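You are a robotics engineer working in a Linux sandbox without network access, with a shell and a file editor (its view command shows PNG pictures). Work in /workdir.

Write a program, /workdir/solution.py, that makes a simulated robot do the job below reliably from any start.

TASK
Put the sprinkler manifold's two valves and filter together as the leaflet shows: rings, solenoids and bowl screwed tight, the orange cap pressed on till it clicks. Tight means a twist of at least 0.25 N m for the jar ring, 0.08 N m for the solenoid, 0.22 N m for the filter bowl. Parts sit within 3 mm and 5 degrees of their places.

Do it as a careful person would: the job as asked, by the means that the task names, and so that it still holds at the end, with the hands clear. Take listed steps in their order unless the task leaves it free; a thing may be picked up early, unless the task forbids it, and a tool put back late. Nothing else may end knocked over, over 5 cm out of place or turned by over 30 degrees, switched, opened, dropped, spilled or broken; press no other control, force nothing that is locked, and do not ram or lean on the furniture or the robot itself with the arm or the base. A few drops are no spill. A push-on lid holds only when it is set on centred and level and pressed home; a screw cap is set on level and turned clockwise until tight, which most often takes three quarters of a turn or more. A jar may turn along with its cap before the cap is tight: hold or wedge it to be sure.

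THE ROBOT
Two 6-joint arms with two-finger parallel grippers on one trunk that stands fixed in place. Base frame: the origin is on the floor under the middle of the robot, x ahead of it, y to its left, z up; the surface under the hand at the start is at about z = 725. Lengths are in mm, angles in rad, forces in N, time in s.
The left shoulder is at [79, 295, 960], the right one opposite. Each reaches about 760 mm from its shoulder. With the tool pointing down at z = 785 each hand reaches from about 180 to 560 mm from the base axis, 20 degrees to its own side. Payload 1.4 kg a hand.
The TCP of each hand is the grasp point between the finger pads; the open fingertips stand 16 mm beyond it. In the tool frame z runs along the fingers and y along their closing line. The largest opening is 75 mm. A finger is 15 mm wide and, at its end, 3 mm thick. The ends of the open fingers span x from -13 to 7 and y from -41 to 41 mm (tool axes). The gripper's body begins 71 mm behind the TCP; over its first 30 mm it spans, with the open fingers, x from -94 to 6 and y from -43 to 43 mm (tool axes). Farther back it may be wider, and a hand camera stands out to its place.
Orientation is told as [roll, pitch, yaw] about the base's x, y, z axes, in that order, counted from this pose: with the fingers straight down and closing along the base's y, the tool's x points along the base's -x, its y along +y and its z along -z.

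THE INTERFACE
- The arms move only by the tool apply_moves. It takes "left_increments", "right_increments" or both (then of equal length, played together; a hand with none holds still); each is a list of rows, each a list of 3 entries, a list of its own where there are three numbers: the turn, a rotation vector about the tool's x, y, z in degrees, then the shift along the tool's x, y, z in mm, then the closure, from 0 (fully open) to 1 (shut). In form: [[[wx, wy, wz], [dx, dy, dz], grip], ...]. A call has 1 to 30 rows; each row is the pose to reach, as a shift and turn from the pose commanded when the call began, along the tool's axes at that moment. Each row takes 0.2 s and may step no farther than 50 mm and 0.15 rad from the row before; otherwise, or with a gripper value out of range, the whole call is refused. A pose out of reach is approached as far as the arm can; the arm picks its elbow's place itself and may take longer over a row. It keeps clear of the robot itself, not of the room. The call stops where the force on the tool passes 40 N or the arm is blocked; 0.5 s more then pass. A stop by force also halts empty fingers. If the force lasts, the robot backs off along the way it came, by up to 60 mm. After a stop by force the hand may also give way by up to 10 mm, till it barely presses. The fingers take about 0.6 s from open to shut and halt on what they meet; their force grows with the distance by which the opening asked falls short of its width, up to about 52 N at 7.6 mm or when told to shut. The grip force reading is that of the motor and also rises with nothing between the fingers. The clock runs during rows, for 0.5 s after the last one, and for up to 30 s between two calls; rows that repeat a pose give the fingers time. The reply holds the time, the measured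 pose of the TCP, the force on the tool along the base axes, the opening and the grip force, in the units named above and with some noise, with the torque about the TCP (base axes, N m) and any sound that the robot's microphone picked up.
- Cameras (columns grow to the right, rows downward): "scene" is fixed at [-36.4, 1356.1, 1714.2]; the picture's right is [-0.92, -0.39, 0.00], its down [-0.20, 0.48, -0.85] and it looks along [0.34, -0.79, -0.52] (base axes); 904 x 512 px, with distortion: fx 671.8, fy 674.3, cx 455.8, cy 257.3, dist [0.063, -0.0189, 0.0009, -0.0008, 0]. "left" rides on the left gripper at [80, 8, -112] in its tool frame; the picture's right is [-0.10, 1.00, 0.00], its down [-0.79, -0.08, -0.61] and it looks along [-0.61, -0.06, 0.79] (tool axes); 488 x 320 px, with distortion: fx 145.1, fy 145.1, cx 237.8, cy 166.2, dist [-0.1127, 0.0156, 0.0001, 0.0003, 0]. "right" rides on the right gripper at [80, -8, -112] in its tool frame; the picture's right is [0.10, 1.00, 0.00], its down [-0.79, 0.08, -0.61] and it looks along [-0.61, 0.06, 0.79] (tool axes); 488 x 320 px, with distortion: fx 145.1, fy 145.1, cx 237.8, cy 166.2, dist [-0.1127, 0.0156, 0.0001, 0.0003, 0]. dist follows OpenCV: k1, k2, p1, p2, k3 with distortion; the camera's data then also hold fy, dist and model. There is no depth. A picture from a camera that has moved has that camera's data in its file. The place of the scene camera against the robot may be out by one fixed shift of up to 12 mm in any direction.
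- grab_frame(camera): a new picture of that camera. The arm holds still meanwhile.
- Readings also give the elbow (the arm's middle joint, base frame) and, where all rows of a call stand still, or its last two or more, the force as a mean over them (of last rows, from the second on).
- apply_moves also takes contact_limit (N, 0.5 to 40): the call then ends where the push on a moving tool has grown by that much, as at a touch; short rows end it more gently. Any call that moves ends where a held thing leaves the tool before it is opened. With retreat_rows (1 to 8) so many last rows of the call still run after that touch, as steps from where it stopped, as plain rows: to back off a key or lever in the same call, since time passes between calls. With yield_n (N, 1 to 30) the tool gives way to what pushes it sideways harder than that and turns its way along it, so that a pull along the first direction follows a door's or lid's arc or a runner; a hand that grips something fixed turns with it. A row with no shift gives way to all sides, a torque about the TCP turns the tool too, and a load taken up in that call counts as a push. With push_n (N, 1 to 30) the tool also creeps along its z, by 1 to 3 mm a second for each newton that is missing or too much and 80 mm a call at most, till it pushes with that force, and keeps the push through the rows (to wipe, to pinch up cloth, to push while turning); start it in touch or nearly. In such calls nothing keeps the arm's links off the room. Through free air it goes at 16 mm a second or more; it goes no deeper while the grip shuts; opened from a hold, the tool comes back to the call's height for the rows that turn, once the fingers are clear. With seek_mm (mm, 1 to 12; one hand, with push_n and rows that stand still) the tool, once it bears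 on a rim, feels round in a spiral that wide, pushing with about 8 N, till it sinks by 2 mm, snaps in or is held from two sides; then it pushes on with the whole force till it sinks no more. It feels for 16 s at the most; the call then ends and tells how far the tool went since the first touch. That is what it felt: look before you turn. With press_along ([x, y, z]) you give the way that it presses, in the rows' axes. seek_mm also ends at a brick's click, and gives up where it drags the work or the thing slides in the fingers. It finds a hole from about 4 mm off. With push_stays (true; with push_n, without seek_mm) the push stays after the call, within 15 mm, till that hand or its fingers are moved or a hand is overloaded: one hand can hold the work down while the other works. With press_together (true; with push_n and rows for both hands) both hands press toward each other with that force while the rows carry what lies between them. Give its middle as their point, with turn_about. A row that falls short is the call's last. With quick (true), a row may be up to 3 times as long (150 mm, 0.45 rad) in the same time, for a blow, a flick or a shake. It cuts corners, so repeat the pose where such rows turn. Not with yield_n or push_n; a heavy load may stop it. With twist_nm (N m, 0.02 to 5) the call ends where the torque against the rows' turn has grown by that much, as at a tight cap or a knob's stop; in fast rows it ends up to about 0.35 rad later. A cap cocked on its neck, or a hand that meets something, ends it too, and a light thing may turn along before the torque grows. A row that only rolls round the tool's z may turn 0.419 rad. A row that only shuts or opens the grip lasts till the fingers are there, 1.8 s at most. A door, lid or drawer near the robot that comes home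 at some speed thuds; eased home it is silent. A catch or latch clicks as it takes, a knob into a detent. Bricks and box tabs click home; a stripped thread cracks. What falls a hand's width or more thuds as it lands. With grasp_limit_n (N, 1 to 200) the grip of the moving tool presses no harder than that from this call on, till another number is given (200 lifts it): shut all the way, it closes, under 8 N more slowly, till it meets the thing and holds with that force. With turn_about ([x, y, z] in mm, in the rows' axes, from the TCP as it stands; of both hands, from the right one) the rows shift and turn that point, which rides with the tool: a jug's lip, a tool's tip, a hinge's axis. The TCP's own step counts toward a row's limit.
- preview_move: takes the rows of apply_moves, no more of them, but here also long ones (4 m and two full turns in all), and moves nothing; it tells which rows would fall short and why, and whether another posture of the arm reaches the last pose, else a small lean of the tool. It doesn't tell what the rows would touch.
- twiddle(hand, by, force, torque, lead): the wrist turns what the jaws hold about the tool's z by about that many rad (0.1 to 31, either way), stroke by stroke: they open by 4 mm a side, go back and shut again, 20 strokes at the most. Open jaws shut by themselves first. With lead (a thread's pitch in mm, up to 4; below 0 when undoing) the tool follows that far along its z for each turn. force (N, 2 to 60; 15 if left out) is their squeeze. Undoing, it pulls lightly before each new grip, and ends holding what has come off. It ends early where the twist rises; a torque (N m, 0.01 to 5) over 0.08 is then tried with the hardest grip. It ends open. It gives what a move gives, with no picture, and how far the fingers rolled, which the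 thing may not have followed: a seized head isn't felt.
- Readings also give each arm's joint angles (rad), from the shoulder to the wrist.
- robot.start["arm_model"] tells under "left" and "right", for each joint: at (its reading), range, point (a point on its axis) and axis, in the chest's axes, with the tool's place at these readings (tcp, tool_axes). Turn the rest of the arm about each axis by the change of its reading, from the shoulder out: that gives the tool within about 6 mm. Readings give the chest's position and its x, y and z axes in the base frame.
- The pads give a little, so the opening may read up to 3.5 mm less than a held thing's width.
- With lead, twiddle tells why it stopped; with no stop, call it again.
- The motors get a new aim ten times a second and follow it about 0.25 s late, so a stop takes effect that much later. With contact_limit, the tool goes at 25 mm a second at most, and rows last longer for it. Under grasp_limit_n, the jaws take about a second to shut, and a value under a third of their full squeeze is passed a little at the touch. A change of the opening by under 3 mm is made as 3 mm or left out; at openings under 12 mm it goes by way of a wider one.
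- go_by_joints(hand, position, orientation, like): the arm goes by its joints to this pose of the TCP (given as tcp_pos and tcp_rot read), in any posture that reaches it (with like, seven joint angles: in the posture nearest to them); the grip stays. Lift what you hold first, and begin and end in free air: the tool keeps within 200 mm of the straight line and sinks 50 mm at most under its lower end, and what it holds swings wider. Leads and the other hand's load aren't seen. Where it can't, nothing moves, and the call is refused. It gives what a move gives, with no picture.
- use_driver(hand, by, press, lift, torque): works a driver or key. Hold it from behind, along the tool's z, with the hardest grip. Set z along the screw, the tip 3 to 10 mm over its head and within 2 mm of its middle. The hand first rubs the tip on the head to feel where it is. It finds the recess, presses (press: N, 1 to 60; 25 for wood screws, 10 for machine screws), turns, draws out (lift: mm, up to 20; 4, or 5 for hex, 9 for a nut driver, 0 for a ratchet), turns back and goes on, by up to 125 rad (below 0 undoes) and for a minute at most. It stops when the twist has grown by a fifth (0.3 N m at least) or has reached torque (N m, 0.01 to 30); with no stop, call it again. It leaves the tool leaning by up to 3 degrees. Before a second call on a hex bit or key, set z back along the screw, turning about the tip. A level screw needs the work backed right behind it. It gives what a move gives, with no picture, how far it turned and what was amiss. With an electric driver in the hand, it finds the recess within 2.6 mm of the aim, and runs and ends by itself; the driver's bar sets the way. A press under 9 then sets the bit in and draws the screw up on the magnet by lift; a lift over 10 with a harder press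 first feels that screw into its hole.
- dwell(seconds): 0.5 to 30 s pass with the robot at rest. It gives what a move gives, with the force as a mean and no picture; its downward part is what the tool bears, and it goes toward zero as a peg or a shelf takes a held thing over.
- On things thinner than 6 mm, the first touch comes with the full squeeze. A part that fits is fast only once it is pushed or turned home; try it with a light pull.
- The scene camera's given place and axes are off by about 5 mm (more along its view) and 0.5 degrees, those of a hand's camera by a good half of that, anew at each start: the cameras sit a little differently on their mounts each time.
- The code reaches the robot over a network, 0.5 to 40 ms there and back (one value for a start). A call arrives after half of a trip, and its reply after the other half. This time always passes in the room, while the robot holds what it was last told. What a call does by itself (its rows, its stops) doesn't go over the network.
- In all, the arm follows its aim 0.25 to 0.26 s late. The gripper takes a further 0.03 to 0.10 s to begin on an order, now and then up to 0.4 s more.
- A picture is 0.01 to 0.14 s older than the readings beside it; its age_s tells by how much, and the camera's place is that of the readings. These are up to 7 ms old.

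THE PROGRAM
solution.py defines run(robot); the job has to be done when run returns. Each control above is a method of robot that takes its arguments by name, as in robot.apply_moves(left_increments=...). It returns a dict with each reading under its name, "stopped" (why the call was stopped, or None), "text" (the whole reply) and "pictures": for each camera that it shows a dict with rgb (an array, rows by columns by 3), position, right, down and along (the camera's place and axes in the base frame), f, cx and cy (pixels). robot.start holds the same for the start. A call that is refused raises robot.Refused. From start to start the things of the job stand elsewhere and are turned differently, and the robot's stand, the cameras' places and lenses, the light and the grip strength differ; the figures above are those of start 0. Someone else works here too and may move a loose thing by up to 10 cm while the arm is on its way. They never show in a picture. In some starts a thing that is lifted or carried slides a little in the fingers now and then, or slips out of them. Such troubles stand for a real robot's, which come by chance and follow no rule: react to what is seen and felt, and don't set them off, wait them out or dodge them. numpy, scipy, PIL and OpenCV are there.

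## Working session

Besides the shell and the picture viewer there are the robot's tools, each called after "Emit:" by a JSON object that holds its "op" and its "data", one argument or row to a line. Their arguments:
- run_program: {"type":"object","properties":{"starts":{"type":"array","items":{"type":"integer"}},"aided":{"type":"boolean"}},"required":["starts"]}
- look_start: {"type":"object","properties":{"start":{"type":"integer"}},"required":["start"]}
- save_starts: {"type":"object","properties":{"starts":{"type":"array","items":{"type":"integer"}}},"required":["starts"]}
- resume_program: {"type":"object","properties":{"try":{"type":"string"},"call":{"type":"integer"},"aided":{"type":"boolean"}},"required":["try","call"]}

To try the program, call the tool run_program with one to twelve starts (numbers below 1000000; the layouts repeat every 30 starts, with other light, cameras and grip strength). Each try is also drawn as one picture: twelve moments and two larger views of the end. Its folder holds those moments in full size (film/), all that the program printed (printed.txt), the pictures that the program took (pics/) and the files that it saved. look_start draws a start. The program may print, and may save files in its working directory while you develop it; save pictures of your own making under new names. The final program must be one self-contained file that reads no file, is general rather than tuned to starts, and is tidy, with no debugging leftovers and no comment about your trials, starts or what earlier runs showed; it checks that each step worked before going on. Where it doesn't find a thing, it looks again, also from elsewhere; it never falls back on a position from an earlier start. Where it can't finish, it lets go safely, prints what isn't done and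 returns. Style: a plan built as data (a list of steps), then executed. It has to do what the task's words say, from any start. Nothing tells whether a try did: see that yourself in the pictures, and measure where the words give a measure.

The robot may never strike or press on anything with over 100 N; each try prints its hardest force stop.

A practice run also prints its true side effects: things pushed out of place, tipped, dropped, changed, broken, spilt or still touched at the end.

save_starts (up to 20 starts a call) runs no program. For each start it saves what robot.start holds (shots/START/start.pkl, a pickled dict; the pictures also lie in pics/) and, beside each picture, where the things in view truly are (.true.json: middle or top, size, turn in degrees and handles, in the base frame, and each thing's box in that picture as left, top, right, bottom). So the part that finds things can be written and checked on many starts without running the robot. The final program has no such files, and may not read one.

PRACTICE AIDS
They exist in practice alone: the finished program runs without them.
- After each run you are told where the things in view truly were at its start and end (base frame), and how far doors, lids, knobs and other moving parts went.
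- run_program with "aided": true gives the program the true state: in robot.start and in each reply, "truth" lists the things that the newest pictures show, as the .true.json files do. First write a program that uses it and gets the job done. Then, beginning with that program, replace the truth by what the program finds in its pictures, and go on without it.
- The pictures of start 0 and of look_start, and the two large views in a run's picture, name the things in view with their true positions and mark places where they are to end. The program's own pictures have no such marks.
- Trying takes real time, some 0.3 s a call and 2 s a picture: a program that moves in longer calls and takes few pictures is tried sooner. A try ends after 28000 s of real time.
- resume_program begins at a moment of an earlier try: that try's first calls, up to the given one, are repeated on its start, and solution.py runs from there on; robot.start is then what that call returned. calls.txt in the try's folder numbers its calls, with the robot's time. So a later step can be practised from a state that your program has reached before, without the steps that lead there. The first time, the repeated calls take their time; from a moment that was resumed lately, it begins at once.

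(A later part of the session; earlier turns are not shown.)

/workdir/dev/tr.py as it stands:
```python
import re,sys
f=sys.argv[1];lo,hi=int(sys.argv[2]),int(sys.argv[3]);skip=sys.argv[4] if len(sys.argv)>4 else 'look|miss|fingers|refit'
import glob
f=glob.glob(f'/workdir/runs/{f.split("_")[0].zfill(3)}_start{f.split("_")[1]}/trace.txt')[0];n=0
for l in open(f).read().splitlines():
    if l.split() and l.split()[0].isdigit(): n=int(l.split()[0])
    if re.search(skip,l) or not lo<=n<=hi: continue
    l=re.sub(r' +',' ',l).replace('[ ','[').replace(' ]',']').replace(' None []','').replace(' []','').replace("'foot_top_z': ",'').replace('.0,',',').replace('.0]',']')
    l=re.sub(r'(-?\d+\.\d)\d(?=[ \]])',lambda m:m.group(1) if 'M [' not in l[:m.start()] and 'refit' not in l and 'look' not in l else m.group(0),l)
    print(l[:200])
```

```bash
cd /workdir; cat src/d_vision.py; cat dev/job.py | head -150; cat dev/build.py; ls runs | tail -30
```

```text
# ---------------------------------------------------------------- pictures and edges

class View:
    """A picture with its lens and the pose of its camera."""

    def __init__(self, picture):
        self.image = picture["rgb"].astype(np.float32)
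        self.size = np.array(self.image.shape[1::-1])
        self.focal = np.array([picture["f"], picture.get("fy", picture["f"])])
        self.centre = np.array([picture["cx"], picture["cy"]])
        self.distortion = np.array(picture.get("dist", np.zeros(5)), float)
        u, _, v = np.linalg.svd(np.array([picture[k] for k in ("right", "down", "along")]).T)
        self.pose = frame(u @ v, picture["position"])
        self.hands = []         # the bodies of the robot that may be in the way

    @property
    def eye(self):
        return self.pose[:3, 3]

    def project(self, points):
        local = (points - self.eye) @ self.pose[:3, :3]
        x, y = (local[..., i] / np.maximum(local[..., 2], 1e-3) for i in (0, 1))
        (k1, k2, p1, p2, k3), (fx, fy), (cx, cy) = self.distortion, self.focal, self.centre
        rr = x * x + y * y
        gain = 1 + rr * (k1 + rr * (k2 + rr * k3)) + 2 * (p2 * x + p1 * y)
        pixels = np.stack([(x * gain + rr * p2) * fx + cx, (y * gain + rr * p1) * fy + cy], -1)
        pixels[(abs(x) * fx > .75 * self.size[0]) | (abs(y) * fy > .75 * self.size[1])] = -999
        return pixels

    def rays(self, pixels):
        x = ((pixels - self.centre) / self.focal).reshape(-1, 1, 2)
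        x = cv2.undistortPointsIter(x, EYE, self.distortion, None, None, (1, 20, 0))[:, 0]
        return unit(np.c_[x, np.ones(len(x))]) @ self.pose[:3, :3].T

    def shows(self, pixels, border=2):
        inside = (pixels > border) & (pixels < self.size - 1 - border)
        return inside[..., 0] & inside[..., 1]

    def sample(self, pixels, image=None):
        image = self.image if image is None else image
        count = pixels.size // 2
        rows = np.resize(pixels.astype(np.float32), (-(-count // 1024), 1024, 2))
        values = cv2.remap(image, rows, None, cv2.INTER_LINEAR, borderMode=cv2.BORDER_REPLICATE)
        return values.reshape((-1,) + image.shape[2:])[:count].reshape(pixels.shape[:-1] + image.shape[2:])

    def pixels(self, step):
        return np.stack(grid(*(np.arange(step / 2 - .5, n, step) for n in self.size)), 1)

    def balance(self, bodies):
        """Take out the colour cast: the board, the first of the bodies, is to look like wood."""
        pixels = self.pixels(8)
        colours = self.sample(pixels)[cast(bodies + self.hands, self.eye, self.rays(pixels))[2] == 0]
        colours = colours[colours[:, 0] > 1.2 * colours[:, 2]]
        if len(colours) > 20:
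            self.image = self.image * (WOOD / np.median(colours, 0)).astype(np.float32)


class Edges:
    """Points of a model's outline, each with the places across it where the picture has an edge."""
    STEP = .5

    def __init__(self, view, points, directions, lengths, reach, colours):
        """colours are those expected on the two sides, NaN where they aren't known."""
        self.view, self.points = view, points
        self.pixels, tangents, scale = self.project(view, points, directions)
        self.normals = tangents[:, ::-1] * [1, -1]
        self.weights = np.minimum(lengths * scale, 6) / 3
        half = int(reach / self.STEP)
        steps = np.arange(-half - 4, half + 5)[:, None] * self.STEP
        line = self.pixels[:, None] + steps * self.normals[:, None]
        aside = (np.clip(self.weights, .3, 1.5)[:, None] * tangents)[:, None]
        seen = (view.sample(line) + view.sample(line + aside) + view.sample(line - aside)) / 3
        change, expected = seen[:, 6:-2] - seen[:, 2:-6], colours[1] - colours[0]
        known = ~np.isnan(expected[:, :1])
        size = norm(change)
        agreeing = np.where(known, (change * unit(np.nan_to_num(expected))[:, None]).sum(2), size)
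        strength = np.maximum(agreeing, 0) ** 2 / (size + 1e-6)
        ratio = np.log((np.stack([seen[:, :-8], seen[:, 8:]]) + 12) / (colours[:, :, None] + 12))
        light = ratio.mean(-1, keepdims=True)
        unlike = np.nan_to_num((light[..., 0] / .55) ** 2 + (norm(ratio - light) / .25) ** 2).sum(0)
        a, b, c = strength[:, :-2], strength[:, 1:-1], strength[:, 2:]
        faint = 6 + .15 * np.where(known, norm(expected)[:, None], 40)
        quality = np.where((b >= a) & (b > c), b * b / (b * b + faint ** 2) / (1 + unlike[:, 1:-1] / 2), 0)
        best = np.argsort(-quality, axis=1)[:, :4]
        fine = np.clip((a - c) / 2 / np.minimum(a - 2 * b + c, -1e-6), -.5, .5)
        self.offsets = (best + 1 - half + np.take_along_axis(fine, best, 1)) * self.STEP
        self.quality = np.take_along_axis(quality, best, 1)

    @staticmethod
    def project(view, points, directions):
        pixels = view.project(points)
        step = (view.project(points + .1 * directions) - pixels) * 10
        return pixels, unit(step), norm(step)

    def slopes(self, centre):
        """How far each point moves across its edge as the model twists about the centre."""
        push = np.stack([((self.view.project(self.points + .1 * axis) - self.pixels) * self.normals).sum(1)
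                         for axis in EYE], 1) * 10
        return np.c_[np.cross(self.points - centre, push), push]


def find_edges(view, bodies, others, reach, above=-np.inf):
    """Look for the visible outline of the bodies, up to reach pixels from where it should be."""
    pieces = []
    for i, (shape, pose) in enumerate(bodies):
        points, directions, lengths = shape.outline(carry(inverse(pose), view.eye))
        pieces.append((carry(pose, points), directions @ pose[:3, :3].T, lengths, np.full(len(points), i)))
    points, directions, lengths, owners = (np.concatenate(p) for p in zip(*pieces))
    pixels, tangents, scale = Edges.project(view, points, directions)
    everything, distance = bodies + others + view.hands, norm(points - view.eye)
    keep = np.flatnonzero(view.shows(pixels, 4) & (lengths * scale > .25) & (points[:, 2] > above))
    keep = keep[cast(everything, view.eye, unit(points[keep] - view.eye))[0] > distance[keep] - 1.5]
    if len(keep) < 3:
        return None
    across = .8 * tangents[keep, ::-1] * [1, -1]
    depth, colours, seen = cast(everything, view.eye, view.rays(np.r_[pixels[keep] - across, pixels[keep] + across]))
    depth, colours, seen = depth.reshape(2, -1), colours.reshape(2, -1, 3), seen.reshape(2, -1)
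    hidden = ((seen >= len(bodies)) & (depth < distance[keep] - 3)).any(0)
    useful = (seen == owners[keep]).any(0) & ~hidden & ~(norm(colours[1] - colours[0]) < 12)
    if useful.sum() < 3:
        return None
    keep = keep[useful]
    edges = Edges(view, points[keep], directions[keep], lengths[keep], reach, colours[:, useful])
    edges.owners = owners[keep]
    return edges


def fit_edges(edge_sets, slopes, prior, covariance, reach):
    """The motion that best lays the outlines on their edges, the pictures' information about it
    and the share of the outline that found an edge."""
    offsets, quality, weights = (np.concatenate([getattr(e, name) for e in edge_sets])
                                 for name in ("offsets", "quality", "weights"))
    stiffness, x = np.linalg.inv(covariance), np.zeros(len(prior))
    for width in np.repeat(np.geomspace(reach / 2, .7, 5), 3):
        miss = offsets - (slopes @ x)[:, None]
        belief = quality * np.exp(-.5 * (miss / width) ** 2)
        belief *= weights[:, None] * np.sqrt(quality) / (belief.sum(1, keepdims=True) + .08)
        information = slopes.T @ (slopes * belief.sum(1)[:, None]) / width ** 2
        pull = slopes.T @ (belief * miss).sum(1) / width ** 2 + stiffness @ (prior - x)
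        x = x + np.linalg.solve(information + stiffness, pull)
    return x, information, belief.sum() / weights.sum()


def outline_met(views, body, others):
    """How much of a body's outline lies on edges, less a share of all that should be seen of it."""
    found = [edges for edges in (find_edges(view, [body], others, 2) for view in views) if edges]
    return sum(((e.quality * np.exp(-e.offsets ** 2)).max(1) - .3) @ e.weights for e in found)


def fit_bodies(views, bodies, others, centre, covariance, reaches=(5, 3), **options):
    """The motion about the centre that lays the bodies on their edges in the views."""
    motion, information, share = frame(), np.zeros((6, 6)), 0.
    for reach in reaches:
        found = [find_edges(view, placed(motion, bodies), others, reach, **options) for view in views]
        found = [edges for edges in found if edges]
        if not found:
            break
        middle = carry(motion, centre)
        x, information, share = fit_edges(found, np.vstack([e.slopes(middle) for e in found]),
                                          untwist(inverse(motion), middle), covariance, reach)
        motion = twist(x, middle) @ motion
    return motion, information, share
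from harness import *
import re
def sounds(arm): return [l for l in arm.reply['text'].splitlines() if not l.startswith(('left','right','chest','time_s','taken'))]
def hooks(R):
    R.step=0;R.g=R.__dict__.get('g');os.makedirs('cases',exist_ok=True)
    def truth(b,part):
        if R.g is None:
            for l in R.log:
                for t in l.get('truth') or []:
                    if t['name']=='gasket' and 'centre' in t and R.g is None: R.g=t['centre']
        if R.g is None or not R.truth: return None
        W=b.board@S.inverse(S.shift(R.g[0]+8,R.g[1]+212,737))
        T=[dict(t,at=S.carry(W,t['centre']),W=W) for t in R.truth if KIND.get(t['name']) is part.kind and 'centre' in t]
        return min(T,key=lambda t:S.norm(t['at']-part.middle)) if T else None
    def found(b,part,find,views,what,others=(),step=None):
        p=S.Part(part.kind,find.pose) if find else part;t=truth(b,p);m=S.carry(S.inverse(b.board),p.middle)
        s=f"{what} {p.kind.name} ({m[0]:.0f},{m[1]:.0f},{m[2]:.1f}) t{np.degrees(S.angle_between(p.axis,S.Z)):.0f}"
        if find: s+=f" q{find.quality:.2f} sh{find.share:.2f} e{find.ease:.2f}"
        if what=='reach': s+=f" rival{max([o.worth for o in others if o.likely],default=0)/max(find.worth,1e-3):.1f} d{S.norm(p.middle-part.middle):.1f}"
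        if t: e=p.middle-t['at'];s+=f" TRUE t{t['tilt']} err({e[0]:.1f},{e[1]:.1f},{e[2]:.1f})"
        R.note(s)
        if what in('examine','reach','screw'): dump(dict(b=b,part=part,views=views,truth=t,step=R.step,n=R.n,g=R.g,best=p.pose),f'cases/{R.n:04d}_{what}.pkl')
    def state(b,arm,step,what):
        M=S.inverse(step.pose(b,0))@arm.pose@arm.hold
        R.note(what,np.r_[M[:3,3],np.degrees(M[:2,2])],'lag',arm.aim[:3,3]-arm.pose[:3,3],*sounds(arm))
    def mark(b,part,views):
        t=truth(b,part)
        if t: R.note('held err',part.middle-t['at'],'tilt',round(np.degrees(S.angle_between(part.axis,S.Z))),t['tilt'])
        dump(dict(b=b,part=part,views=views,truth=t,step=R.step,n=R.n,g=R.g,best=part.pose),f'cases/{R.n:04d}_hold.pkl')
    def troubled(b,step,e):
        R.note('TROUBLE',step.kind.name,repr(e),'<'.join(f.name for f in traceback.extract_tb(e.__traceback__)[:0:-1]))
    S.found,S.state,S.mark,S.sounds,S.troubled=found,state,mark,sounds,troubled
    inner=getattr(S,'inner',S.carry_out);S.inner=inner
    def carry_out(b,step):
        R.b=b;R.step=S.PLAN.index(step);R.note('BEGIN',R.step,step.kind.name,step.port,'t',round(R.log[-1].get('time_s',0)) if R.log else 0);dump(dict(b=b,step=R.step,n=R.n,g=R.g),f'cases/{R.n:04d}_begin.pkl');inner(b,step)
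    S.carry_out=carry_out
def whole(robot):
    R=begin(robot);hooks(R)
    try: S.run(R)
    except Exception: R.note('CRASH',traceback.format_exc())
    finally: R.views=[];end(R,R.__dict__.get('b'))
def resume(robot,f,last=16,plan=None):
    R=begin(robot);c=undump(f,R);R.n=c['n'];R.g=c['g'];hooks(R);b=c['b']
    try:
        for step in plan or S.PLAN[c['step']:last]: S.carry_out(b,step)
    except Exception: R.note('CRASH',traceback.format_exc())
    finally: R.views=[];end(R,b)
"""python build.py  -> writes solution.py (final, debug lines stripped) ; load() -> module with debug lines"""
import glob,sys,types,re
def source(debug):
    parts=[open(f).read() for f in sorted(glob.glob('/workdir/src/[a-z]_*.py'))]
    s='\n\n'.join(parts)
    return s if debug else ''.join(l for l in s.splitlines(True) if not l.rstrip().endswith('#dbg'))
def load():
    m=types.ModuleType('sol');sys.modules['sol']=m
    m.note=lambda *a:None;m.seen_by=lambda *a:None;m.mark=lambda *a:None;m.state=lambda *a:None;m.sounds=lambda *a:None;m.found=lambda *a:None;m.troubled=lambda *a:None
    for f in sorted(glob.glob('/workdir/src/[a-z]_*.py')): exec(compile(open(f).read(),f,'exec'),m.__dict__)
    return m
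if __name__=='__main__': open('/workdir/solution.py','w').write(source(False))
021_start20
021_start3
021_start4
021_start7
021_start8
022_start0
023_start0
023_start1
023_start10
023_start14
023_start16
023_start2
023_start21
023_start25
023_start26
023_start27
023_start3
023_start4
024_start30
024_start31
024_start35
024_start37
024_start38
024_start40
024_start42
024_start46
024_start53
024_start55
024_start56
024_start58
```

```bash
cd /workdir/dev; cat t72.py; cat harness.py | head -80; python tr.py 24_56 500 640 'NOTHING' | cut -c1-190 | head -150
```

```text
import glob,re
for f in sorted(glob.glob('../runs/02[34]_start*/trace.txt')):
    L=open(f).read().splitlines();on=False;out=[]
    for l in L:
        if 'BEGIN' in l:
            if on and out: print(f.split('/')[2][1:].replace('_start','_'),' '.join(out)[:210])
            on='plunger' in l;out=[]
        if not on: continue
        w=l.split()
        if len(w)<3: continue
        n=re.findall(r'-?\d+\.?\d*',l.split(' ',2)[2])
        if w[1]=='plan': out.append('P'+re.search(r"'(\w)\w+', (-?\d+)",l).expand(r'\1\2'))
        if w[1]=='held': he=f'h({float(n[0]):.1f},{float(n[1]):.1f},{float(n[2]):.1f})t{n[4]}'
        if w[1]=='entry': out.append(he)
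        if w[1] in('enter','circled','sink','rocked'): out.append(f'{w[1][0]}{float(n[2]):.1f}')
        if w[1]=='examine' and 'e1.1' in l: out.append('=>z'+n[2]+' '+l.split('TRUE')[-1].split('err')[0])
import sys,os,time,pickle,traceback,io,json
os.environ.setdefault('OMP_NUM_THREADS','1')
import numpy as np,cv2
import build
np.set_printoptions(precision=2,suppress=True,linewidth=220)
S=build.load()
class Logged:
    """wraps the robot: counts calls, keeps readings and truth"""
    def __init__(s,robot,n=0):
        s.r=robot;s.start=robot.start;s.Refused=robot.Refused;s.n=n;s.log=[];s.truth=robot.start.get('truth');s.wall=0
    def __getattr__(s,name):
        if name.startswith('__'): raise AttributeError(name)
        f=getattr(s.r,name)
        def call(**k):
            s.n+=1;t=time.time();r=f(**k);s.wall+=time.time()-t
            if r.get('truth'): s.truth=r['truth']
            s.log.append(dict({a:b for a,b in r.items() if a!='pictures'},n=s.n,call=name,args=k));s.lastpic=r.get('pictures') or getattr(s,'lastpic',None)
            return r
        return call
class P(pickle.Pickler):
    def persistent_id(s,o):
        if isinstance(o,Logged): return 'robot'
        if isinstance(o,S.Kind): return 'k:'+o.name
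        if isinstance(o,(S.Lathe,S.Box)) and id(o) in SHAPES: return 's:'+SHAPES[id(o)]
    def reducer_override(s,o):
        if isinstance(o,S.View):
            d=dict(o.__dict__,colours=None);d['image']=cv2.imencode('.png',np.clip(o.image*.8+.5,0,255).astype(np.uint8))[1]
            return mkview,(d,)
        return NotImplemented
def mkview(d):
    v=S.View.__new__(S.View);v.__dict__.update(d);v.image=cv2.imdecode(d['image'],-1).astype(np.float32)/.8;return v
def named():
    d={'k'+k.name:k.shape for k in S.KINDS};d['link']=S.LINK
    d.update({f'f{i}':x for i,x in enumerate(S.FINGER_SHAPES)});d.update({f'p{i}':x[0] for i,x in enumerate(S.PALM)});return d
NAMED=named();SHAPES={id(v):k for k,v in NAMED.items()}
def dump(o,f): P(open(f,'wb')).dump(o)
def undump(f,robot=None):
    class U(pickle.Unpickler):
        def persistent_load(s,i): return robot if i=='robot' else NAMED[i[2:]] if i[0]=='s' else [k for k in S.KINDS if k.name==i[2:]][0]
    return U(open(f,'rb')).load()
def gam(im,g=.7): return (255*(np.clip(im,0,255)/255.)**g).astype(np.uint8)
def closeup(v,c,half,px=300,bodies=(),others=None):
    o=v.eye;z=S.unit(np.array(c)-o);x=S.unit(np.cross(z,S.Z+1e-3));y=np.cross(z,x);d=S.norm(c-o)
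    g=(np.arange(px)-px/2+.5)*half*2/px;Xs=c+g[None,:,None]*x+g[:,None,None]*y
    im=gam(cv2.remap(v.image,v.project(Xs).astype(np.float32),None,cv2.INTER_CUBIC))
    for k,(sh,M) in enumerate(bodies):
        Pn=S.carry(M,sh.outline(S.carry(S.inverse(M),o))[0]);vis=S.cast(list(bodies),o,S.unit(Pn-o))[0]>S.norm(Pn-o)-1
        q=Pn[vis]-o;u=np.c_[q@x,q@y]/(q@z)[:,None]*d*px/2/half+px/2-.5
        for a in u[(abs(u)<2000).all(1)]: cv2.circle(im,tuple(np.round(a*16).astype(int)),10,[(0,255,0),(255,0,255),(0,255,255)][min(k,2)],-1,cv2.LINE_AA,4)
    return im
def overlay(v,bodies,s=2):
    im=cv2.resize(gam(v.image),None,fx=s,fy=s,interpolation=cv2.INTER_CUBIC)
    for sh,M in bodies:
        Pn=S.carry(M,sh.outline(S.carry(S.inverse(M),v.eye))[0]);vis=S.cast(list(bodies),v.eye,S.unit(Pn-v.eye))[0]>S.norm(Pn-v.eye)-1
        u=v.project(Pn[vis])
        for a in u[v.shows(u)]: cv2.circle(im,tuple(np.round(((a+.5)*s-.5)*16).astype(int)),9,(0,255,0),-1,cv2.LINE_AA,4)
    return np.ascontiguousarray(im[::-1,::-1])
def sheet(ims,cols,name,labels=None):
    ims=[np.ascontiguousarray(i).copy() for i in ims]
    if labels is not None:
        for i,l in zip(ims,labels): cv2.putText(i,str(l),(3,14),0,.45,(255,255,255),3);cv2.putText(i,str(l),(3,14),0,.45,(200,0,0),1)
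    while len(ims)%cols: ims.append(ims[0]*0)
    cv2.imwrite(name if '/' in name or name.endswith('g') else f'/workdir/tmp/{name}.png',np.vstack([np.hstack(ims[k:k+cols]) for k in range(0,len(ims),cols)])[...,::-1])
TW=np.array([57.3]*3+[1]*3)
def begin(robot,n=0):
    R=Logged(robot,n);out=open('trace.txt','w');t0=time.time();R.views=[]
    def note(*a): print(R.n,*[np.round(x,2) if isinstance(x,(float,np.ndarray,np.floating)) else x for x in a],file=out,flush=True)
    def seen_by(b,arm,v,L):
        v.n=R.n;v.hand=arm.hand;R.views.append(dict(n=R.n,hand=arm.hand,angles=arm.readings,pose=v.pose,hands=list(v.hands),gain=v.image[::40,::40].mean((0,1)),trusted=v.trusted,manifold=b.manifold))
        note('look',arm.hand,'share',L['share'],'fits',len(L['fits']),'step',S.untwist(v.pose@S.inverse(L['expected']),L['arm'].pose[:3,3])*TW,'man',S.untwist(b.manifold@S.inverse(b.board),b.board[:3,3])[2:5]*TW[2:5])
    S.note=note;S.seen_by=seen_by;R.note=note;R.t0=t0
    return R
def end(R,b=None):
    R.note('wall',round(time.time()-R.t0),'robot',round(R.wall),'cpu',round(time.process_time()))
    dump(dict(bench=b,views=R.views,log=R.log),'end.pkl')
def truth_of(i):
    T={}
    for c in ['scene','left','right']:
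        for t in json.load(open(f'/workdir/shots/{i%30}/pics/000_{c}.true.json'))['things']:
            if 'size' in t: T[(t['name'],tuple(t['centre']))]=t
503 look right share 0.54 fits 1 step [0.07 -0.19 0. 0.45 -1.09 1.58] man [0.67 0.35 -0.72]
504 look left share 0.46 fits 1 step [-0.05 -0.12 0.04 -0.32 0.68 1.01] man [0.69 0.27 -0.76]
504 guide [0.0 0.3 0.1] 0.53
504 guide [0.4 0.4 -0.4] 0.41
504 hold [-2. -4. -2. -0. -0. -2. -0.] SLID [1.3 -4.2 -0.5 -0.6]
504 held err [-0.5 -0.2 1.9] tilt 1 1
505 miss [0.1 -0.8 -0.4 3.7 1.3 2.2]
506 miss [-0.2 0.1 -0.2 0.5 -2.3 -1.6]
507 miss [-0.3 0.3 -0.1 -0.9 -1.0 -1.7]
508 miss [-0.3 0.3 -0.0 -0.3 -0.5 -1.1]
509 look right share 0.55 fits 1 step [0.06 -0.07 0.24 -0.48 1.45 0.98] man [0.72 0.25 -0.85]
510 look left share 0.48 fits 1 step [0.04 -0.03 -0. 0.03 -0.4 -0.08] man [0.73 0.21 -0.87]
510 guide [0.0 0.4 0.2] 0.49
510 guide [0.6 0.5 -0.3] 0.42
510 hold [-0. 2. -6. -6. -4. -2. -2. -5.] [1.2 -4.9 -0.3 -1.0]
510 held err [-0.0 -0.2 2.3] tilt 1 2
511 miss [-0.3 0.3 -0.0 0.0 -0.3 -0.6]
511 entry [-0.4 0.2 86.1 -0.3 -0.3] lag [2.3 -0.4 -1.5]
512 enter [0.5 0.5 81.1 -0.4 -0.3] lag [1.8 -0.7 -5.5]
513 circled [1.9 0.3 78.0 -0.5 -0.2] lag [0.5 -0.4 -2.2]
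518 look right share 0.55 fits 1 step [-0.02 -0.09 -0.02 0.15 -0.38 0.64] man [0.7 0.24 -0.82]
519 look left share 0.47 fits 1 step [0. -0.01 0.01 0.05 -0. -0.13] man [0.68 0.12 -0.85]
519 examine plunger (40,0,91.3) t1 q0.4 sh0.6 e1.1 TRUE t0 err(-0.8,0,-0.7)
519 STEP plunger middle valve [0.3 1.0 76.2] 0
519 BEGIN 9 plunger right valve t 0
523 look right share 0.38 fits 1 step [-0.11 0.22 0.16 0.04 1.21 0.2] man [0.59 0.23 -0.45]
525 look right share 0.55 fits 1 step [0.04 0.12 0.25 -1.06 1.12 0.57] man [0.58 0.38 -0.33]
525 examine plunger (-30,-105,14.7) t0 q0.2 sh0.5 e1.0 TRUE t0 err(-0.1,0.4,-0.3)
525 STEP plunger right valve [73.7 0.0 -0.4] 0
525 plan plunger [('right', 35, 24.7, [0, 0, 1, 577.3, -237.9, 814.3])]
528 look right share 0.51 fits 1 step [0.07 0.18 -0.07 -1.15 -1.43 -0.56] man [0.62 0.51 -0.6]
528 reach plunger (-30,-105,14.6) t0 q0.1 sh0.6 e1.0 rival1.0 d0.2 TRUE t0 err(-0.1,0.2,-0.4)
528 refit plunger 3 [-0. 0.09 -0. 0.07 -0.07 -0.25] 0.57
529 miss [-0.1 -0.1 -0.7 0.9 0.4 -1.5]
530 miss [-0.2 -0.1 -0.1 1.2 -0.8 1.8]
531 miss [0.1 -0.2 0.1 -0.0 -0.3 0.0]
532 shut 6.5 8 50.2
536 look right share 0.55 fits 1 step [0.03 -0.23 -0.13 0.98 -0.56 1.95] man [0.61 0.32 -0.45]
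537 look left share 0.45 fits 1 step [-0.06 -0.26 -0.08 -0.09 -1.64 1.13] man [0.63 0.3 -0.4]
537 guide [-0.3 -0.4 -0.4] 0.48
537 guide [-0.8 -0.2 0.1] 0.4
537 hold [3. -1. -2. -2. -3. -3. -3.] [-0.3 -1.2 0.6 -0.2]
537 held err [-1.3 1.2 0.7] tilt 1 0
538 miss [-0.1 -0.2 -0.3 1. 0.1 -0.7]
539 miss [-0.1 -0.4 -0.3 1.1 0.1 -0.3]
540 look right share 0.54 fits 1 step [-0. -0.03 0.03 -0.25 0.73 0.37] man [0.67 0.31 -0.48]
541 look left share 0.43 fits 1 step [0.02 0. 0.03 0. 0.05 0.] man [0.67 0.29 -0.44]
541 guide [-0.2 -0.4 -0.4] 0.51
541 guide [-0.8 -0.2 0.1] 0.33
541 hold [0. -6. -5. -5. -5. -4. -5.] [0.0 -0.2 0.6 -0.2]
541 held err [-2.2 0.3 -0.2] tilt 1 1
542 miss [-0.1 -0.7 -0.3 2.3 0.4 -0.0]
543 miss [-0.1 0.1 -0.3 0.1 -1.2 0.1]
544 miss [-0.1 -0.0 -0.4 1.4 -0. 1.3]
545 miss [0.3 -0.0 -0.0 -0.0 -0.7 -0.4]
545 entry [-0.3 0.8 85.9 0.0 0.3] lag [2.0 -1.1 -0.6]
546 enter [1.4 0.1 80.7 -0.3 0.2] lag [1.1 -0.4 -4.1]
547 circled [1.8 -0.0 80.7 -0.7 0.3] lag [0.1 -0.4 -3.9]
549 miss [0.2 0.3 0.1 -1.5 0.6 1.2]
550 look right share 0.54 fits 1 step [-0.07 -0.01 0.08 -0.27 1.2 -0.38] man [0.67 0.25 -0.47]
551 look left share 0.44 fits 1 step [0.01 0.02 -0.03 0.06 0.04 -0.49] man [0.66 0.26 -0.44]
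551 guide [-0.2 -0.4 -0.3] 0.48
551 guide [-0.8 -0.2 0.0] 0.41
551 hold [1. -3. -4. -2. -1. 1. -2. -1. -2. -1.] [0.0 -0.3 0.5 -0.2]
551 held err [-1.8 0.6 -0.0] tilt 0 1
552 miss [0.2 0.3 0.2 -1.5 0.6 0.4]
553 miss [0.0 -0.0 0.2 1.0 0.4 -0.9]
554 miss [0.0 0.0 0.0 -0.3 -1.2 -2.7]
555 miss [0.1 -0.1 -0.0 0.8 0.6 0.0]
555 entry [-1.2 -0.6 85.4 0.1 0.1] lag [1.5 0.0 -1.1]
556 enter [1.6 -0.1 80.5 -0.5 0.0] lag [-0.5 -0.3 -4.7]
557 circled [1.7 0.3 80.2 -0.8 -0.0] lag [-1.4 -0.6 -4.3]
559 miss [0.1 -0.0 -0.0 0.6 0.1 1.6]
560 look right share 0.54 fits 1 step [0.03 -0.12 -0.07 0.17 -0.29 0.24] man [0.68 0.25 -0.47]
561 look left share 0.43 fits 1 step [0.03 0.01 -0.03 -0.1 0.01 -0.52] man [0.68 0.26 -0.45]
561 guide [-0.2 -0.5 -0.4] 0.45
561 guide [-0.7 -0.2 0.1] 0.36
561 hold [-1. -3. -3. -1. -0. 1. -2. -1. -0. -0.] SLID [0.6 -4.4 0.4 -5.2]
561 held err [-2.1 0.6 6.6] tilt 1 1
562 miss [0. -0.1 0.0 0.9 0.4 -1.7]
563 miss [-0.0 0.2 -0.0 0.2 0.0 -1.9]
564 miss [-0.0 0.2 -0.0 0.4 -0.7 -1.1]
565 miss [-0.0 0.2 0.0 -0.0 0.3 -0.9]
565 entry [-0.3 -0.3 86.4 -0.2 -0.0] lag [1.0 0.1 -4.3]
566 enter [7.9 -0.0 83.9 -2.1 -0.0] lag [-5.8 -0.3 -10.6]
567 circled [6.4 0.7 80.7 -1.9 -0.1] lag [-5.8 -1.1 -7.4]
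569 miss [-0.1 1.4 -0.1 -5.1 -0.7 2.5]
570 look right share 0.52 fits 1 step [-0.04 -0.12 0.03 1.33 -1.72 -0.05] man [0.41 -0.21 -0.39]
571 look left share 0.43 fits 1 step [0.04 0.1 0.05 0.18 0.2 -0.49] man [0.37 -0.21 -0.38]
571 guide [-0.1 -0.3 -0.2] 0.42
571 guide [-0.7 -0.4 0.6] 0.33
571 hold [1. 4. -3. -1. -2. 0. 0. -0. -3. -1. -3.] [0.6 -4.2 0.4 -4.8]
571 held err [2.9 1.1 4.6] tilt 2 23
572 miss [0.0 1.5 -0.0 -5.4 0.2 0.3]
573 miss [0.2 0.1 -0.0 -2.4 0.1 -4.1]
574 miss [0.2 0.4 -0.0 -2.6 0.0 -2.5]
575 miss [0.0 0.4 0.0 -2.1 -0.2 -1.3]
575 entry [1.7 1.2 86.9 -0.4 0.0] lag [-6.7 -0.4 -6.5]
576 enter [5.9 -0.6 80.4 -1.3 -0.1] lag [-10.2 0.6 -9.1]
577 circled [5.8 0.1 80.1 -1.7 -0.0] lag [-11.4 0.0 -8.8]
579 miss [-0.1 0.6 0.3 -2.2 0.1 1.2]
580 look right share 0.53 fits 1 step [0.03 -0.19 0.13 0.59 1.16 0.84] man [0.17 -0.4 -0.39]
581 look left share 0.43 fits 1 step [0.04 0.02 -0.01 -0.09 -0.04 -0.45] man [0.14 -0.37 -0.35]
581 guide [-0.1 -0.6 -0.3] 0.45
581 guide [-0.7 -0.3 0.4] 0.31
581 hold [1. 2. -2. -1. -2. -1. -0. 0. -1. -2. -1.] [0.6 -4.4 0.6 -5.3]
581 held err [2.5 1.0 4.6] tilt 1 19
582 miss [-0.3 0.7 0.1 -3.0 -1.2 -0.6]
583 miss [-0.2 0.2 0.1 -1.2 -0.4 -0.5]
584 miss [-0.2 -0.3 -0.0 -0.8 -0.1 -0.2]
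585 miss [-0.2 -0.0 -0.2 -1.0 -2.1 -0.2]
585 entry [0.6 1.0 85.7 0.0 -0.2] lag [-8.0 -2.8 -6.4]
586 enter [4.2 0.8 80.5 -1. -0.2] lag [-11.0 -1.7 -9.8]
587 circled [4.5 0.0 81.3 -1.3 -0.0] lag [-12.4 -1.6 -10.4]
588 put back the plunger does not go in
592 look right share 0.5 fits 1 step [-0.04 0.13 -0.07 -0.96 -0.12 -0.03] man [0.11 -0.33 -0.44]
592 hold [4. -1. -1. -1. -1. -1. -1. -2.] [-0.0 0.1 0.0 0.2]
592 held err [1.2 -0.3 -1.6] tilt 0 16
596 TROUBLE plunger Blocked('the plunger does not go in') insert<put_in<bring<bring
596 BEGIN 7 jar ring right valve t 1052
598 look right share 0.52 fits 1 step [-0.01 0.05 0.11 -0.07 0.16 0.62] man [-0.25 -0.37 -0.47]
600 look right share 0.43 fits 1 step [0.07 -0.45 -0.19 -0.68 -1.91 0.52] man [-0.46 -0.43 -0.07]
600 examine jar ring (40,-86,48.4) t1 q0.6 sh0.4 e1.1 TRUE t0 err(0.6,0.5,-0.6)
600 STEP jar ring right valve [0.6 0.8 39.6] 0
600 BEGIN 9 plunger right valve t 0
602 look right share 0.38 fits 1 step [0.01 0.23 -0.11 1.74 0.29 0.18] man [-0.21 -0.74 -0.11]
604 look right share 0.53 fits 1 step [0.08 0.08 0.25 -0.48 2.14 0.2] man [-0.24 -0.39 -0.]
604 examine plunger (-22,-106,6.9) t75 q0.2 sh0.5 e0.8 TRUE t75 err(-0.2,0.1,-0.1)
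604 STEP plunger right valve [64.5 74.6 -8.2] 0
604 plan plunger [('right', 110, 12.5, [0, 1, 0, 351, -17, 729]), ('right', 70, 23.7, [0, 0, 1, 575.3, -238.1, 814.3])]
607 look right share 0.48 fits 1 step [0.04 0.15 -0.07 -0.89 -1.12 -0.25] man [-0.24 -0.3 -0.29]
607 reach plunger (-22,-106,7.4) t75 q-0.0 sh0.4 e0.8 rival7.4 d0.6 TRUE t75 err(0,0.3,0.4)
607 TROUBLE plunger Missed('the plunger has moved') reach_for<take<bring
609 look right share 0.54 fits 1 step [0.22 0.18 0.18 -1.14 1.85 -0.28] man [-0.33 0.22 0.34]
611 look right share 0.37 fits 1 step [-0.06 0.08 -0.23 0.6 -1.17 0.2] man [-0.34 -0.21 0.38]
611 examine plunger (-22,-106,5.4) t83 q0.2 sh0.5 e0.8 TRUE t75 err(0.2,0.1,-1.6)
611 STEP plunger right valve [64.2 82.5 -9.7] 0
611 plan plunger [('right', 110, 12.5, [0, 1, 0, 351, -17, 729]), ('right', 70, 23.7, [0, 0, 1, 575.3, -237.8, 814.3])]
614 look right share 0.49 fits 1 step [0.05 -0.05 0.02 -0.6 -1.29 0.12] man [-0.21 -0.25 -0.27]
614 reach plunger (-22,-106,5.6) t82 q-0.0 sh0.4 e0.5 rival2.0 d0.3 TRUE t75 err(0.2,0.3,-1.4)
614 refit plunger 3 [-0. -0.01 0.02 0.02 0.09 0.03] 0.47
615 miss [-0.1 -0.1 -0.2 1.9 0.6 -0.7]
616 miss [-0.1 -0.2 -0.2 0.3 -1.0 0.1]
617 shut 6.5 8 50.1
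620 look right share 0.58 fits 1 step [-0.27 -0.02 0.1 -0.29 -1.87 -0.97] man [-0.11 -0.44 -0.46]
620 hold [-2. -8. -8. -8. -5. -6. -8.] [0.0 -0.3 -0.3 -0.2]
620 held err [0.3 -1.4 -1.8] tilt 91 82
627 look left share 0.5 fits 1 step [-0.31 0.02 -0.05 1.86 1.64 0.11] man [-0.19 0.03 -0.24]
629 look left share 0.56 fits 1 step [-0.02 0.15 0.15 0.62 0.08 -0.45] man [-0.21 0.01 -0.35]
629 examine plunger (-188,147,-8.0) t90 q0.0 sh0.4 e1.0 TRUE t90 err(2.6,-1.2,0.0)
```

```bash
cd /workdir/dev; grep -n "BEGIN" ../runs/024_start35/trace.txt; python tr.py 24_35 130 260 '^[0-9]+ (miss|guide|look)' | cut -c1-200 | head -90
```

```text
33:31 BEGIN 0 diaphragm middle valve t 0
71:64 BEGIN 1 diaphragm right valve t 0
108:97 BEGIN 2 spring middle valve t 0
149:129 BEGIN 3 spring right valve t 0
248:    R.b=b;R.step=S.PLAN.index(step);R.note('BEGIN',R.step,step.kind.name,step.port,'t',round(R.log[-1].get('time_s',0)) if R.log else 0);dump(dict(b=b,step=R.step,n=R.n,g=R.g),f'cases/{R.n:04d}_begin.pkl');inner(b,step)
134 examine spring (-130,-75,8.6) t2 q0.6 sh0.5 e1.0 TRUE t0 err(-0.3,0.3,-0.4)
134 STEP spring right valve [171.8 1.5 -0.3] 0
134 plan spring [('right', 45, 8.9, [-0, 0, 1, 617.1, -38.6, 792])]
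137 reach spring (-129,-74,8.7) t2 q0.5 sh0.5 e1.0 rival1.0 d1.6 TRUE t0 err(0.9,1.3,-0.3)
137 refit spring 3 [0.09 -0.16 -0. 0.09 0.03 -0.01] 0.51
141 shut 12.9 13.6 26.1
146 hold [0. -7. -5. -5. -4. -4. -5.] [-0.0 -1.0 -0.1 -0.6]
146 held err [-1.9 -1.7 -1.5] tilt 11 10
151 hold [-1. -5. -2. -3. -6. -5. -4.] [-0.0 -0.1 0.1 -0.1]
151 held err [-2.4 -2.1 -2.6] tilt 9 8
155 entry [-1.4 -0.3 66.5 -8.5 -4.9] lag [1.1 -0.0 -1.]
156 enter [1.5 0.4 58.8 -0.4 -0.3] lag [-0.5 -0.9 -2.6]
157 sink [1.9 1.1 56.8 -0.7 -0.4] lag [-1.5 -0.9 -4.4]
159 hold [3. -4. -2. -4. -4. -2. -3.] [0.0 0.0 0.4 -0.1]
159 held err [-2.8 -1.6 -2.1] tilt 1 2
160 rocked [4.7 0.0 58.0 -1.8 -0.1] lag [-5.3 -0.7 -5.8]
161 sink [4.6 0.4 57.9 -2.0 -0.0] lag [-5. -1.0 -5.3]
163 hold [-0. 0. 0. -0. -2. -1. 1. -1. 1. -1.] SLID [-1.0 4.5 -0.5 -1.6]
163 held err [-5.2 -4.6 -4.9] tilt 3 5
164 rocked [2.8 -0.3 55.0 -1.6 0.2] lag [-5.4 -1.1 -4.0]
170 examine spring (41,-86,65.3) t1 q0.0 sh0.2 e1.1 TRUE t68 err(-14.2,-11.3,9.3)
175 examine spring (54,-77,56.4) t72 q0.0 sh0.5 e0.6 TRUE t68 err(-1.2,-1.6,0.4)
205 stock jar ring (88,196,8.9) t0 q0.7 sh0.4 e1.0 TRUE t0 err(0.5,0.1,-0.1)
205 stock jar ring (94,320,9.1) t1 q0.6 sh0.4 e0.8 TRUE t0 err(0.3,0.9,0.1)
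205 stock orange cap (-118,-189,7.5) t0 q0.6 sh0.3 e1.0 TRUE t0 err(0.1,0.8,0.5)
205 stock gasket (-7,-212,9.1) t2 q0.3 sh0.5 e0.7 TRUE t0 err(0.6,0.1,-0.9)
205 stock bonnet (-10,204,23.1) t0 q0.7 sh0.5 e1.0 TRUE t0 err(0.2,0.1,0.1)
205 stock bonnet (-215,286,10.9) t0 q0.5 sh0.5 e1.0 TRUE t0 err(0.8,0.9,-0.1)
205 stock filter bowl (112,-221,21.5) t95 q0.4 sh0.6 e0.8 TRUE t95 err(1.3,-0.9,-0.5)
205 stock solenoid (-194,-37,1.0) t90 q0.4 sh0.4 e1.0 TRUE t90 err(-3.5,0.8,-0.0)
205 stock solenoid (-129,-150,13.3) t89 q0.4 sh0.4 e0.8 TRUE t90 err(-3.4,-0.7,0.3)
205 stock filter screen (83,-309,35.1) t0 q0.5 sh0.3 e1.0 TRUE t0 err(0.2,-0.2,0.1)
205 stock spring (52,-77,56.8) t76 q0.0 sh0.3 e0.7 TRUE t68 err(-2.9,-2.1,0.8)
205 stock plunger (-173,79,3.0) t0 q0.4 sh0.7 e1.0 TRUE t0 err(-0,-0,-0.0)
205 stock plunger (-150,112,2.9) t0 q0.4 sh0.6 e1.0 TRUE t0 err(-0.2,-0.1,-0.1)
209 examine spring (57,-73,55.0) t83 q-0.0 sh0.3 e0.8 TRUE t68 err(1.8,1.6,-1.0)
209 stock spring (100,-103,6.8) t90 q0.0 sh0.3 e1.0 TRUE t68 err(44.6,-27.8,-49.2)
213 examine spring (106,-100,7.8) t82 q0.1 sh0.4 e0.6 TRUE t68 err(51.4,-24.5,-48.2)
213 STEP spring right valve [67.4 82.2 -1.1] 0
213 CRASH Traceback (most recent call last):
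 File "/workdir/dev/job.py", line 39, in whole
 try: S.run(R)
 ~~~~~^^^
 File "/workdir/src/k_job.py", line 202, in run
 carry_out(bench, steps[0])
 ~~~~~~~~~^^^^^^^^^^^^^^^^^
 File "/workdir/dev/job.py", line 35, in carry_out
 R.b=b;R.step=S.PLAN.index(step);R.note('BEGIN',R.step,step.kind.name,step.port,'t',round(R.log[-1].get('time_s',0)) if R.log else 0);dump(dict(b=b,step=R.step,n=R.n,g=R.g),f'cases/{R.n:04d}_begin.pkl
 ~~~~~^^^^^^^^
 File "/workdir/src/k_job.py", line 157, in carry_out
 bring(bench, step, part)
 ~~~~~^^^^^^^^^^^^^^^^^^^
 File "/workdir/src/k_job.py", line 86, in bring
 return dislodge(bench, step, part)
 File "/workdir/src/k_job.py", line 109, in dislodge
 choices = [(part, Grips(end_grips(part.kind)))] * (part.kind.length < 35)
 ~~~~~~~~~~~~~~~~~~~~~~~~~~~~~~~~~~~~~~^~~~~~~~~~~~~~~~~~~~~~~~~
TypeError: can't multiply sequence by non-int of type 'numpy.bool'

213 wall 651 robot 416 cpu 89
```

```bash
cd /workdir/dev; python tr.py 24_31 500 700 '^[0-9]+ (miss|guide|look)' | grep -v -E "^[0-9]+ (miss|guide|look)" | cut -c1-170 | head -70; cat ../src/h_plan.py | sed -n 150,289p
```

```text
500 turn 1.4 57.8 24.4 STALL
503 refit jar ring 1 [0.49 0.29 0. 0.34 -0.42 -0.25] 0.32
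503 screw jar ring (42,-86,48.2) t1 TRUE t0 err(0.5,0.4,-0.8)
508 examine jar ring (41,-86,47.9) t1 q0.7 sh0.4 e1.1 TRUE t0 err(0.4,0.1,-1.1)
508 STEP jar ring right valve [0.4 0.9 39.1] 0
508 BEGIN 8 plunger middle valve t 0
514 examine plunger (-163,38,3.1) t0 q0.1 sh0.6 e1.0 TRUE t0 err(-0,-0.4,0.1)
514 STEP plunger middle valve [206.4 0.0 -11.9] 0
514 plan plunger [('right', 55, 25.9, [0, -0, 1, 628, -103.9, 814.2])]
519 reach plunger (-163,38,3.2) t0 q0.3 sh0.5 e1.0 rival1.0 d0.9 TRUE t0 err(0.1,0.5,0.2)
519 refit plunger 3 [0.06 -0.01 -0. -0.18 0.19 0.28] 0.62
523 shut 6.5 8 48.6
528 hold [5. -5. -4. 3. 3. 1. 1.] [-0.1 -2.3 0.3 -0.8]
528 held err [-2.4 -1.4 -1.] tilt 1 1
533 hold [1. -1. -0. -0. 0. -0. -0.] [-0.0 0.4 -0.2 0.2]
533 held err [-3.1 -1.8 -3.5] tilt 0 1
537 entry [-1.3 -0.1 85.1 0.1 0.0] lag [1.5 -0.0 -0.1]
538 enter [0.1 -0.5 78.3 -0.1 -0.0] lag [0.5 0.5 -1.6]
544 examine plunger (39,1,95.2) t1 q0.3 sh0.5 e1.1 TRUE t51 err(3.1,2.9,1.2)
544 STEP plunger middle valve [1.1 1.2 80.2] 0
544 BEGIN 9 plunger right valve t 0
549 examine plunger (-175,-1,3.0) t0 q0.0 sh0.5 e1.0 TRUE t0 err(0.3,0.3,-0.0)
549 STEP plunger right valve [232.1 0.0 -12.0] 0
549 plan plunger [('right', 55, 25.9, [0, -0, 1, 629.1, -190.3, 814.2])]
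552 reach plunger (-174,0,3.1) t0 q0.3 sh0.6 e1.0 rival1.0 d1.0 TRUE t0 err(0.9,1.1,0.1)
552 refit plunger 3 [0.01 0.04 -0. -0.12 -0.03 0.28] 0.54
556 shut 6.5 8 48.9
561 hold [3. -0. 0. -2. -2. 1. 1.] [-0.1 -0.2 1.0 0.1]
561 held err [-2.3 -0.0 -2.8] tilt 0 1
567 hold [2. -1. -1. -1. -1. -1. -3.] [0.0 0.4 0.5 0.2]
567 held err [-1.9 -0.0 -3.4] tilt 0 0
570 entry [-0.1 -0.0 85.9 -0.1 -0.0] lag [0.9 -0.1 0.3]
571 enter [1.3 0.6 79.1 -0.3 -0.0] lag [0.1 -0.8 -1.6]
572 sink [1.6 0.5 79.0 -0.6 -0.1] lag [-0.7 -0.9 -3.2]
574 hold [1. -4. -3. -1. -2. -2. -3.] [-0.0 0.4 0.3 0.4]
574 held err [-1.9 -0.5 -3.6] tilt 1 1
575 rocked [3.2 -0.6 79.5 -1.4 0.4] lag [-2.9 -0.6 -4.2]
576 sink [3.2 -0.9 79.5 -1.3 0.3] lag [-2.9 -0.1 -3.6]
578 hold [1. 0. 0. 1. 1. 1. 1. 2. 1. 2.] SLID [-11.3 -2.3 0.4 -3.1]
578 held err [-0.5 0.2 0.8] tilt 13 1
580 rocked [1.6 -0.6 79.8 -1.1 0.1] lag [-3.1 -0.6 -0.6]
581 sink [1.6 0.2 79.0 -1.0 0.1] lag [-2.9 -0.5 -3.1]
587 examine plunger (42,-86,93.0) t2 q0.4 sh0.7 e1.1 TRUE t11 err(-1.3,-0.6,1.0)
587 STEP plunger right valve [0.5 1.5 77.9] 0
587 BEGIN 10 solenoid middle valve t 0
592 examine solenoid (-168,-49,1.2) t90 q0.5 sh0.4 e1.0 TRUE t90 err(2.8,3.4,0.2)
592 STEP solenoid middle valve [214.1 90.0 -21.8] 0
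592 plan solenoid [('left', 80, 15.2, [0, -0, 1, 628.4, -104.5, 825.3])]
596 reach solenoid (-169,-49,1.2) t90 q0.5 sh0.5 e1.0 rival1.0 d0.6 TRUE t90 err(2.3,3.1,0.2)
596 refit solenoid 3 [-0.14 0.09 0.09 -0.34 -0.15 0.53] 0.44
599 shut 25.1 25.1 23.5
604 hold [1. -5. -5. -5. -5. -5. -5.] [-0.0 -1.1 -0.2 -0.8]
604 held err [0.4 0.0 -3.5] tilt 1 1
609 hold [1. -5. -5. -5. -5. -4. -5.] [0.0 -1.1 0.1 -0.8]
609 held err [0.7 0.3 -4.0] tilt 0 1
610 entry [-0.4 -0.2 110.5 0.2 -0.2] lag [1.2 -0.2 2.3]
611 enter [-0.3 -0.1 101.8 0.4 -0.3] lag [1.5 -0.5 2.8]
612 sink [2.4 -0.9 98.6 -0.7 0.5] lag [-0.7 0.0 -3.5]
613 sink [1.9 -1.2 98.6 -1.1 0.8] lag [-1.6 0.7 -6.7]
615 hold [-3. -10. -10. -10. -10. -10. -10.] [0.0 -1.2 0.0 -0.7]
615 held err [0.8 0.0 -3.4] tilt 2 1
616 rocked [1.3 0.4 99.7 -1.2 0.9] lag [-2.2 -0.0 -4.0]
617 sink [2.2 1.1 98.5 -1.3 0.9] lag [-2.9 -0.7 -5.4]
619 hold [-1. -5. -4. -4. -4. -5. -5. -7. -4. -5.] [0.1 -1.0 -0.3 -0.8]
619 held err [0.7 -1.0 -4.3] tilt 2 2
620 rocked [-1.0 -0.2 100.5 -1.1 1.2] lag [-1.1 -0.3 -5.6]
621 sink [-0.5 -0.8 100.5 -1.1 1.3] lag [-1.6 0.1 -6.6]
625 hold [-0. -2. -3. -2. -2. -2. -2. -4. -2. -2.] [-0.0 -0.8 -0.4 -0.8]
625 held err [0.7 -0.3 -3.2] tilt 0 1
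629 entry [0.5 -0.3 113.6 -0.2 0.2] lag [0.2 -0.4 1.2]
            if self.checked[a, g]:
                tool = self.tool(a, g)
                return costs[a, g], Leg(self.bench.arms[a], self.grips.radii[g], tool, tool, self.pose, True)
            self.check(a, g)
        return np.inf, None


@dataclass
class Leg:
    """One carry of a part, with the tool's poses for taking it and for setting it down."""
    arm: Arm
    radius: float
    take: np.ndarray
    put: np.ndarray
    target: np.ndarray
    last: bool


def turned_over(kind, pose):
    return pose @ frame(turn(X, np.pi), Z * kind.length)


def resting_poses(kind):
    """The ways in which a part lies still on a level floor at the origin, standing first."""
    r, z = kind.shape.corners.T
    hull = cv2.convexHull(np.c_[r, z].astype(np.float32))[:, 0].astype(float)
    poses = [frame()]
    for a, b in zip(hull, np.roll(hull, -1, 0)):
        side, centre = unit(b - a), np.array([0, kind.length / 2]) - a
        if min(a[0], b[0]) > 0 and side[1] > .3 and 2 < centre @ side < norm(b - a) - 2:
            pose = frame(turn(Y, np.arctan2(side[1], side[0])))
            poses.append(lowered(kind, moved(pose, -carry(pose, kind.shape.middle))))
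    return poses


def level_poses(kind):
    """The same, after the one on its head."""
    return [lowered(kind, turned_over(kind, frame()))] + resting_poses(kind)


def lowered(kind, pose, floor=0.):
    """The pose, moved up or down till the part touches a level floor."""
    r, z = kind.shape.corners.T
    lowest = pose[2, 3] + (z * pose[2, 2] - r * norm(pose[2, :2])).min()
    return moved(pose, Z * (floor - lowest))


def free_spots(bench, part, count=9):
    """Level places on the table and the board, well apart, with room around them."""
    size = part.kind.shape.radius + 4
    x, y = grid(np.arange(-290, -50, 15.), np.arange(-300, 301, 15.))
    floors = np.where(x < -BOARD_HALF[0], -BOARD_THICK, 0)
    spots = carry(bench.board, np.c_[x, y, floors])
    things = bench.fixture(part)[1:] + bench.scenery(part)[1:]
    room = gaps(things, spots + 8 * Z, size, 50)
    spots = spots[(room > 8) & (abs(x + BOARD_HALF[0]) > size) & (spots[:, 0] > 280)]
    if not len(spots):
        return []
    worth = gaps(things, spots + 8 * Z, size, 50) - abs(spots[:, 1]) / 15
    chosen = []
    while len(chosen) < count and np.isfinite(worth).any():
        chosen.append(spots[worth.argmax()])
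        worth[norm(spots - chosen[-1]) < 55] = -np.inf
    return chosen


def cheapest(layers):
    """The cheapest way through one stance of each layer: its cost and its legs (from, to, arm, grip)."""
    while True:
        grip_costs = layers[0][0].grips.costs
        totals, trail = np.zeros(len(layers[0])), []
        for before, after in zip(layers, layers[1:]):
            leaving = np.array([s.least for s in before]) + totals[:, None, None]
            arriving = np.array([s.least + s.toll for s in after]) + leaving.min(0) + grip_costs
            totals = arriving.min((1, 2))
            trail.append((before, after, leaving.argmin(0), arriving))
        k, legs = totals.argmin(), []
        if not np.isfinite(totals[k]):
            return np.inf, None
        for before, after, source, arriving in reversed(trail):
            a, g = np.unravel_index(arriving[k].argmin(), arriving[k].shape)
            legs.insert(0, (before[source[a, g]], after[k], a, g))
            k = source[a, g]
        unchecked = [(s, a, g) for *ends, a, g in legs for s in ends if not s.checked[a, g]]
        if not unchecked:
            return totals.min(), legs
        for stance, a, g in unchecked:
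            if not stance.checked[a, g]:
                stance.check(a, g)


def first_leg(bench, part, legs):
    note("plan", part.kind.name, [(bench.arms[a].hand, round(np.arctan2(s.grips.tools[g][0, 2], -s.grips.tools[g][2, 2]) / DEG), np.round(carry(s.grips.tools[g], 16 * Z)[2], 1).item(), np.round(t.pose[:3, 2:].T.ravel(), 1).tolist()) for s, t, a, g in legs])  #dbg
    start, stop, a, g = legs[0]
    part.pose = start.pose
    return Leg(bench.arms[a], start.grips.radii[g], start.tool(a, g), stop.tool(a, g), stop.pose, len(legs) == 1)


def plan_leg(bench, part, goal, **demands):
    """The first leg of the best way to bring a part to its goal, by up to two places on the
    bench; None if there is no way."""
    kind, grips, obstacles = part.kind, Grips.of(part.kind), bench.obstacles(part)
    starts = [Stance(bench, grips, pose, obstacles)
              for pose in [part.pose] + [turned_over(kind, part.pose)] * kind.reversible]
    end = Stance(bench, grips, goal, obstacles, **demands)
    cost, legs = cheapest([starts, [end]])
    if cost > 6:
        wanted = np.isfinite(np.min([s.least for s in starts + [end]], 0))
        stops = []
        for spot in free_spots(bench, part):
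            standing, *lying = resting_poses(kind)
            stops.append(Stance(bench, grips, moved(standing, spot), obstacles, wanted, 2))
            if abs(part.axis[2] - 1) > .3:
                leans = (0, -9 * DEG, 9 * DEG) if kind.length < 2 * kind.radius else (0,)
                for pose, lean, heading in product(lying, leans, np.arange(8) * 45 * DEG):
                    pose = lowered(kind, frame(turn(Z, heading) @ turn(Y, lean)) @ pose)
                    stops.append(Stance(bench, grips, moved(pose, spot), obstacles, wanted, 2.5 + 6 * abs(lean)))
        for count in (1, 2):
            if stops and cost > 7 * count - 1:
                cost, legs = min((cost, legs), cheapest([starts] + [stops] * count + [[end]]), key=lambda c: c[0])
    return legs and first_leg(bench, part, legs)


def plan_aside(bench, part, grips):
    """A leg that takes a part, much as it lies, to a free place on the bench; None if there is no way."""
    obstacles = bench.obstacles(part)
    start = Stance(bench, grips, part.pose, obstacles)
    level = min(level_poses(part.kind), key=lambda pose: abs(pose[2, 2] - part.axis[2]))
    stops = [Stance(bench, grips, moved(frame(turn(Z, heading)) @ level, spot), obstacles, np.isfinite(start.least))
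             for spot, heading in product(free_spots(bench, part, 5), np.arange(8) * 45 * DEG)]
    legs = stops and cheapest([[start], stops])[1]
    return replace(first_leg(bench, part, legs), last=False) if legs else None


def in_the_way(bench, part):
    """The loose parts without any one of which a part could be taken, the nearest first."""
    for other in sorted(bench.parts, key=lambda other: norm(other.middle - part.middle)):
        if other is not part and not other.port and norm(other.middle - part.middle) < 200:
            if Stance(bench, Grips.of(part.kind), part.pose, bench.obstacles(part, other)).best(0)[1]:
                yield other
```

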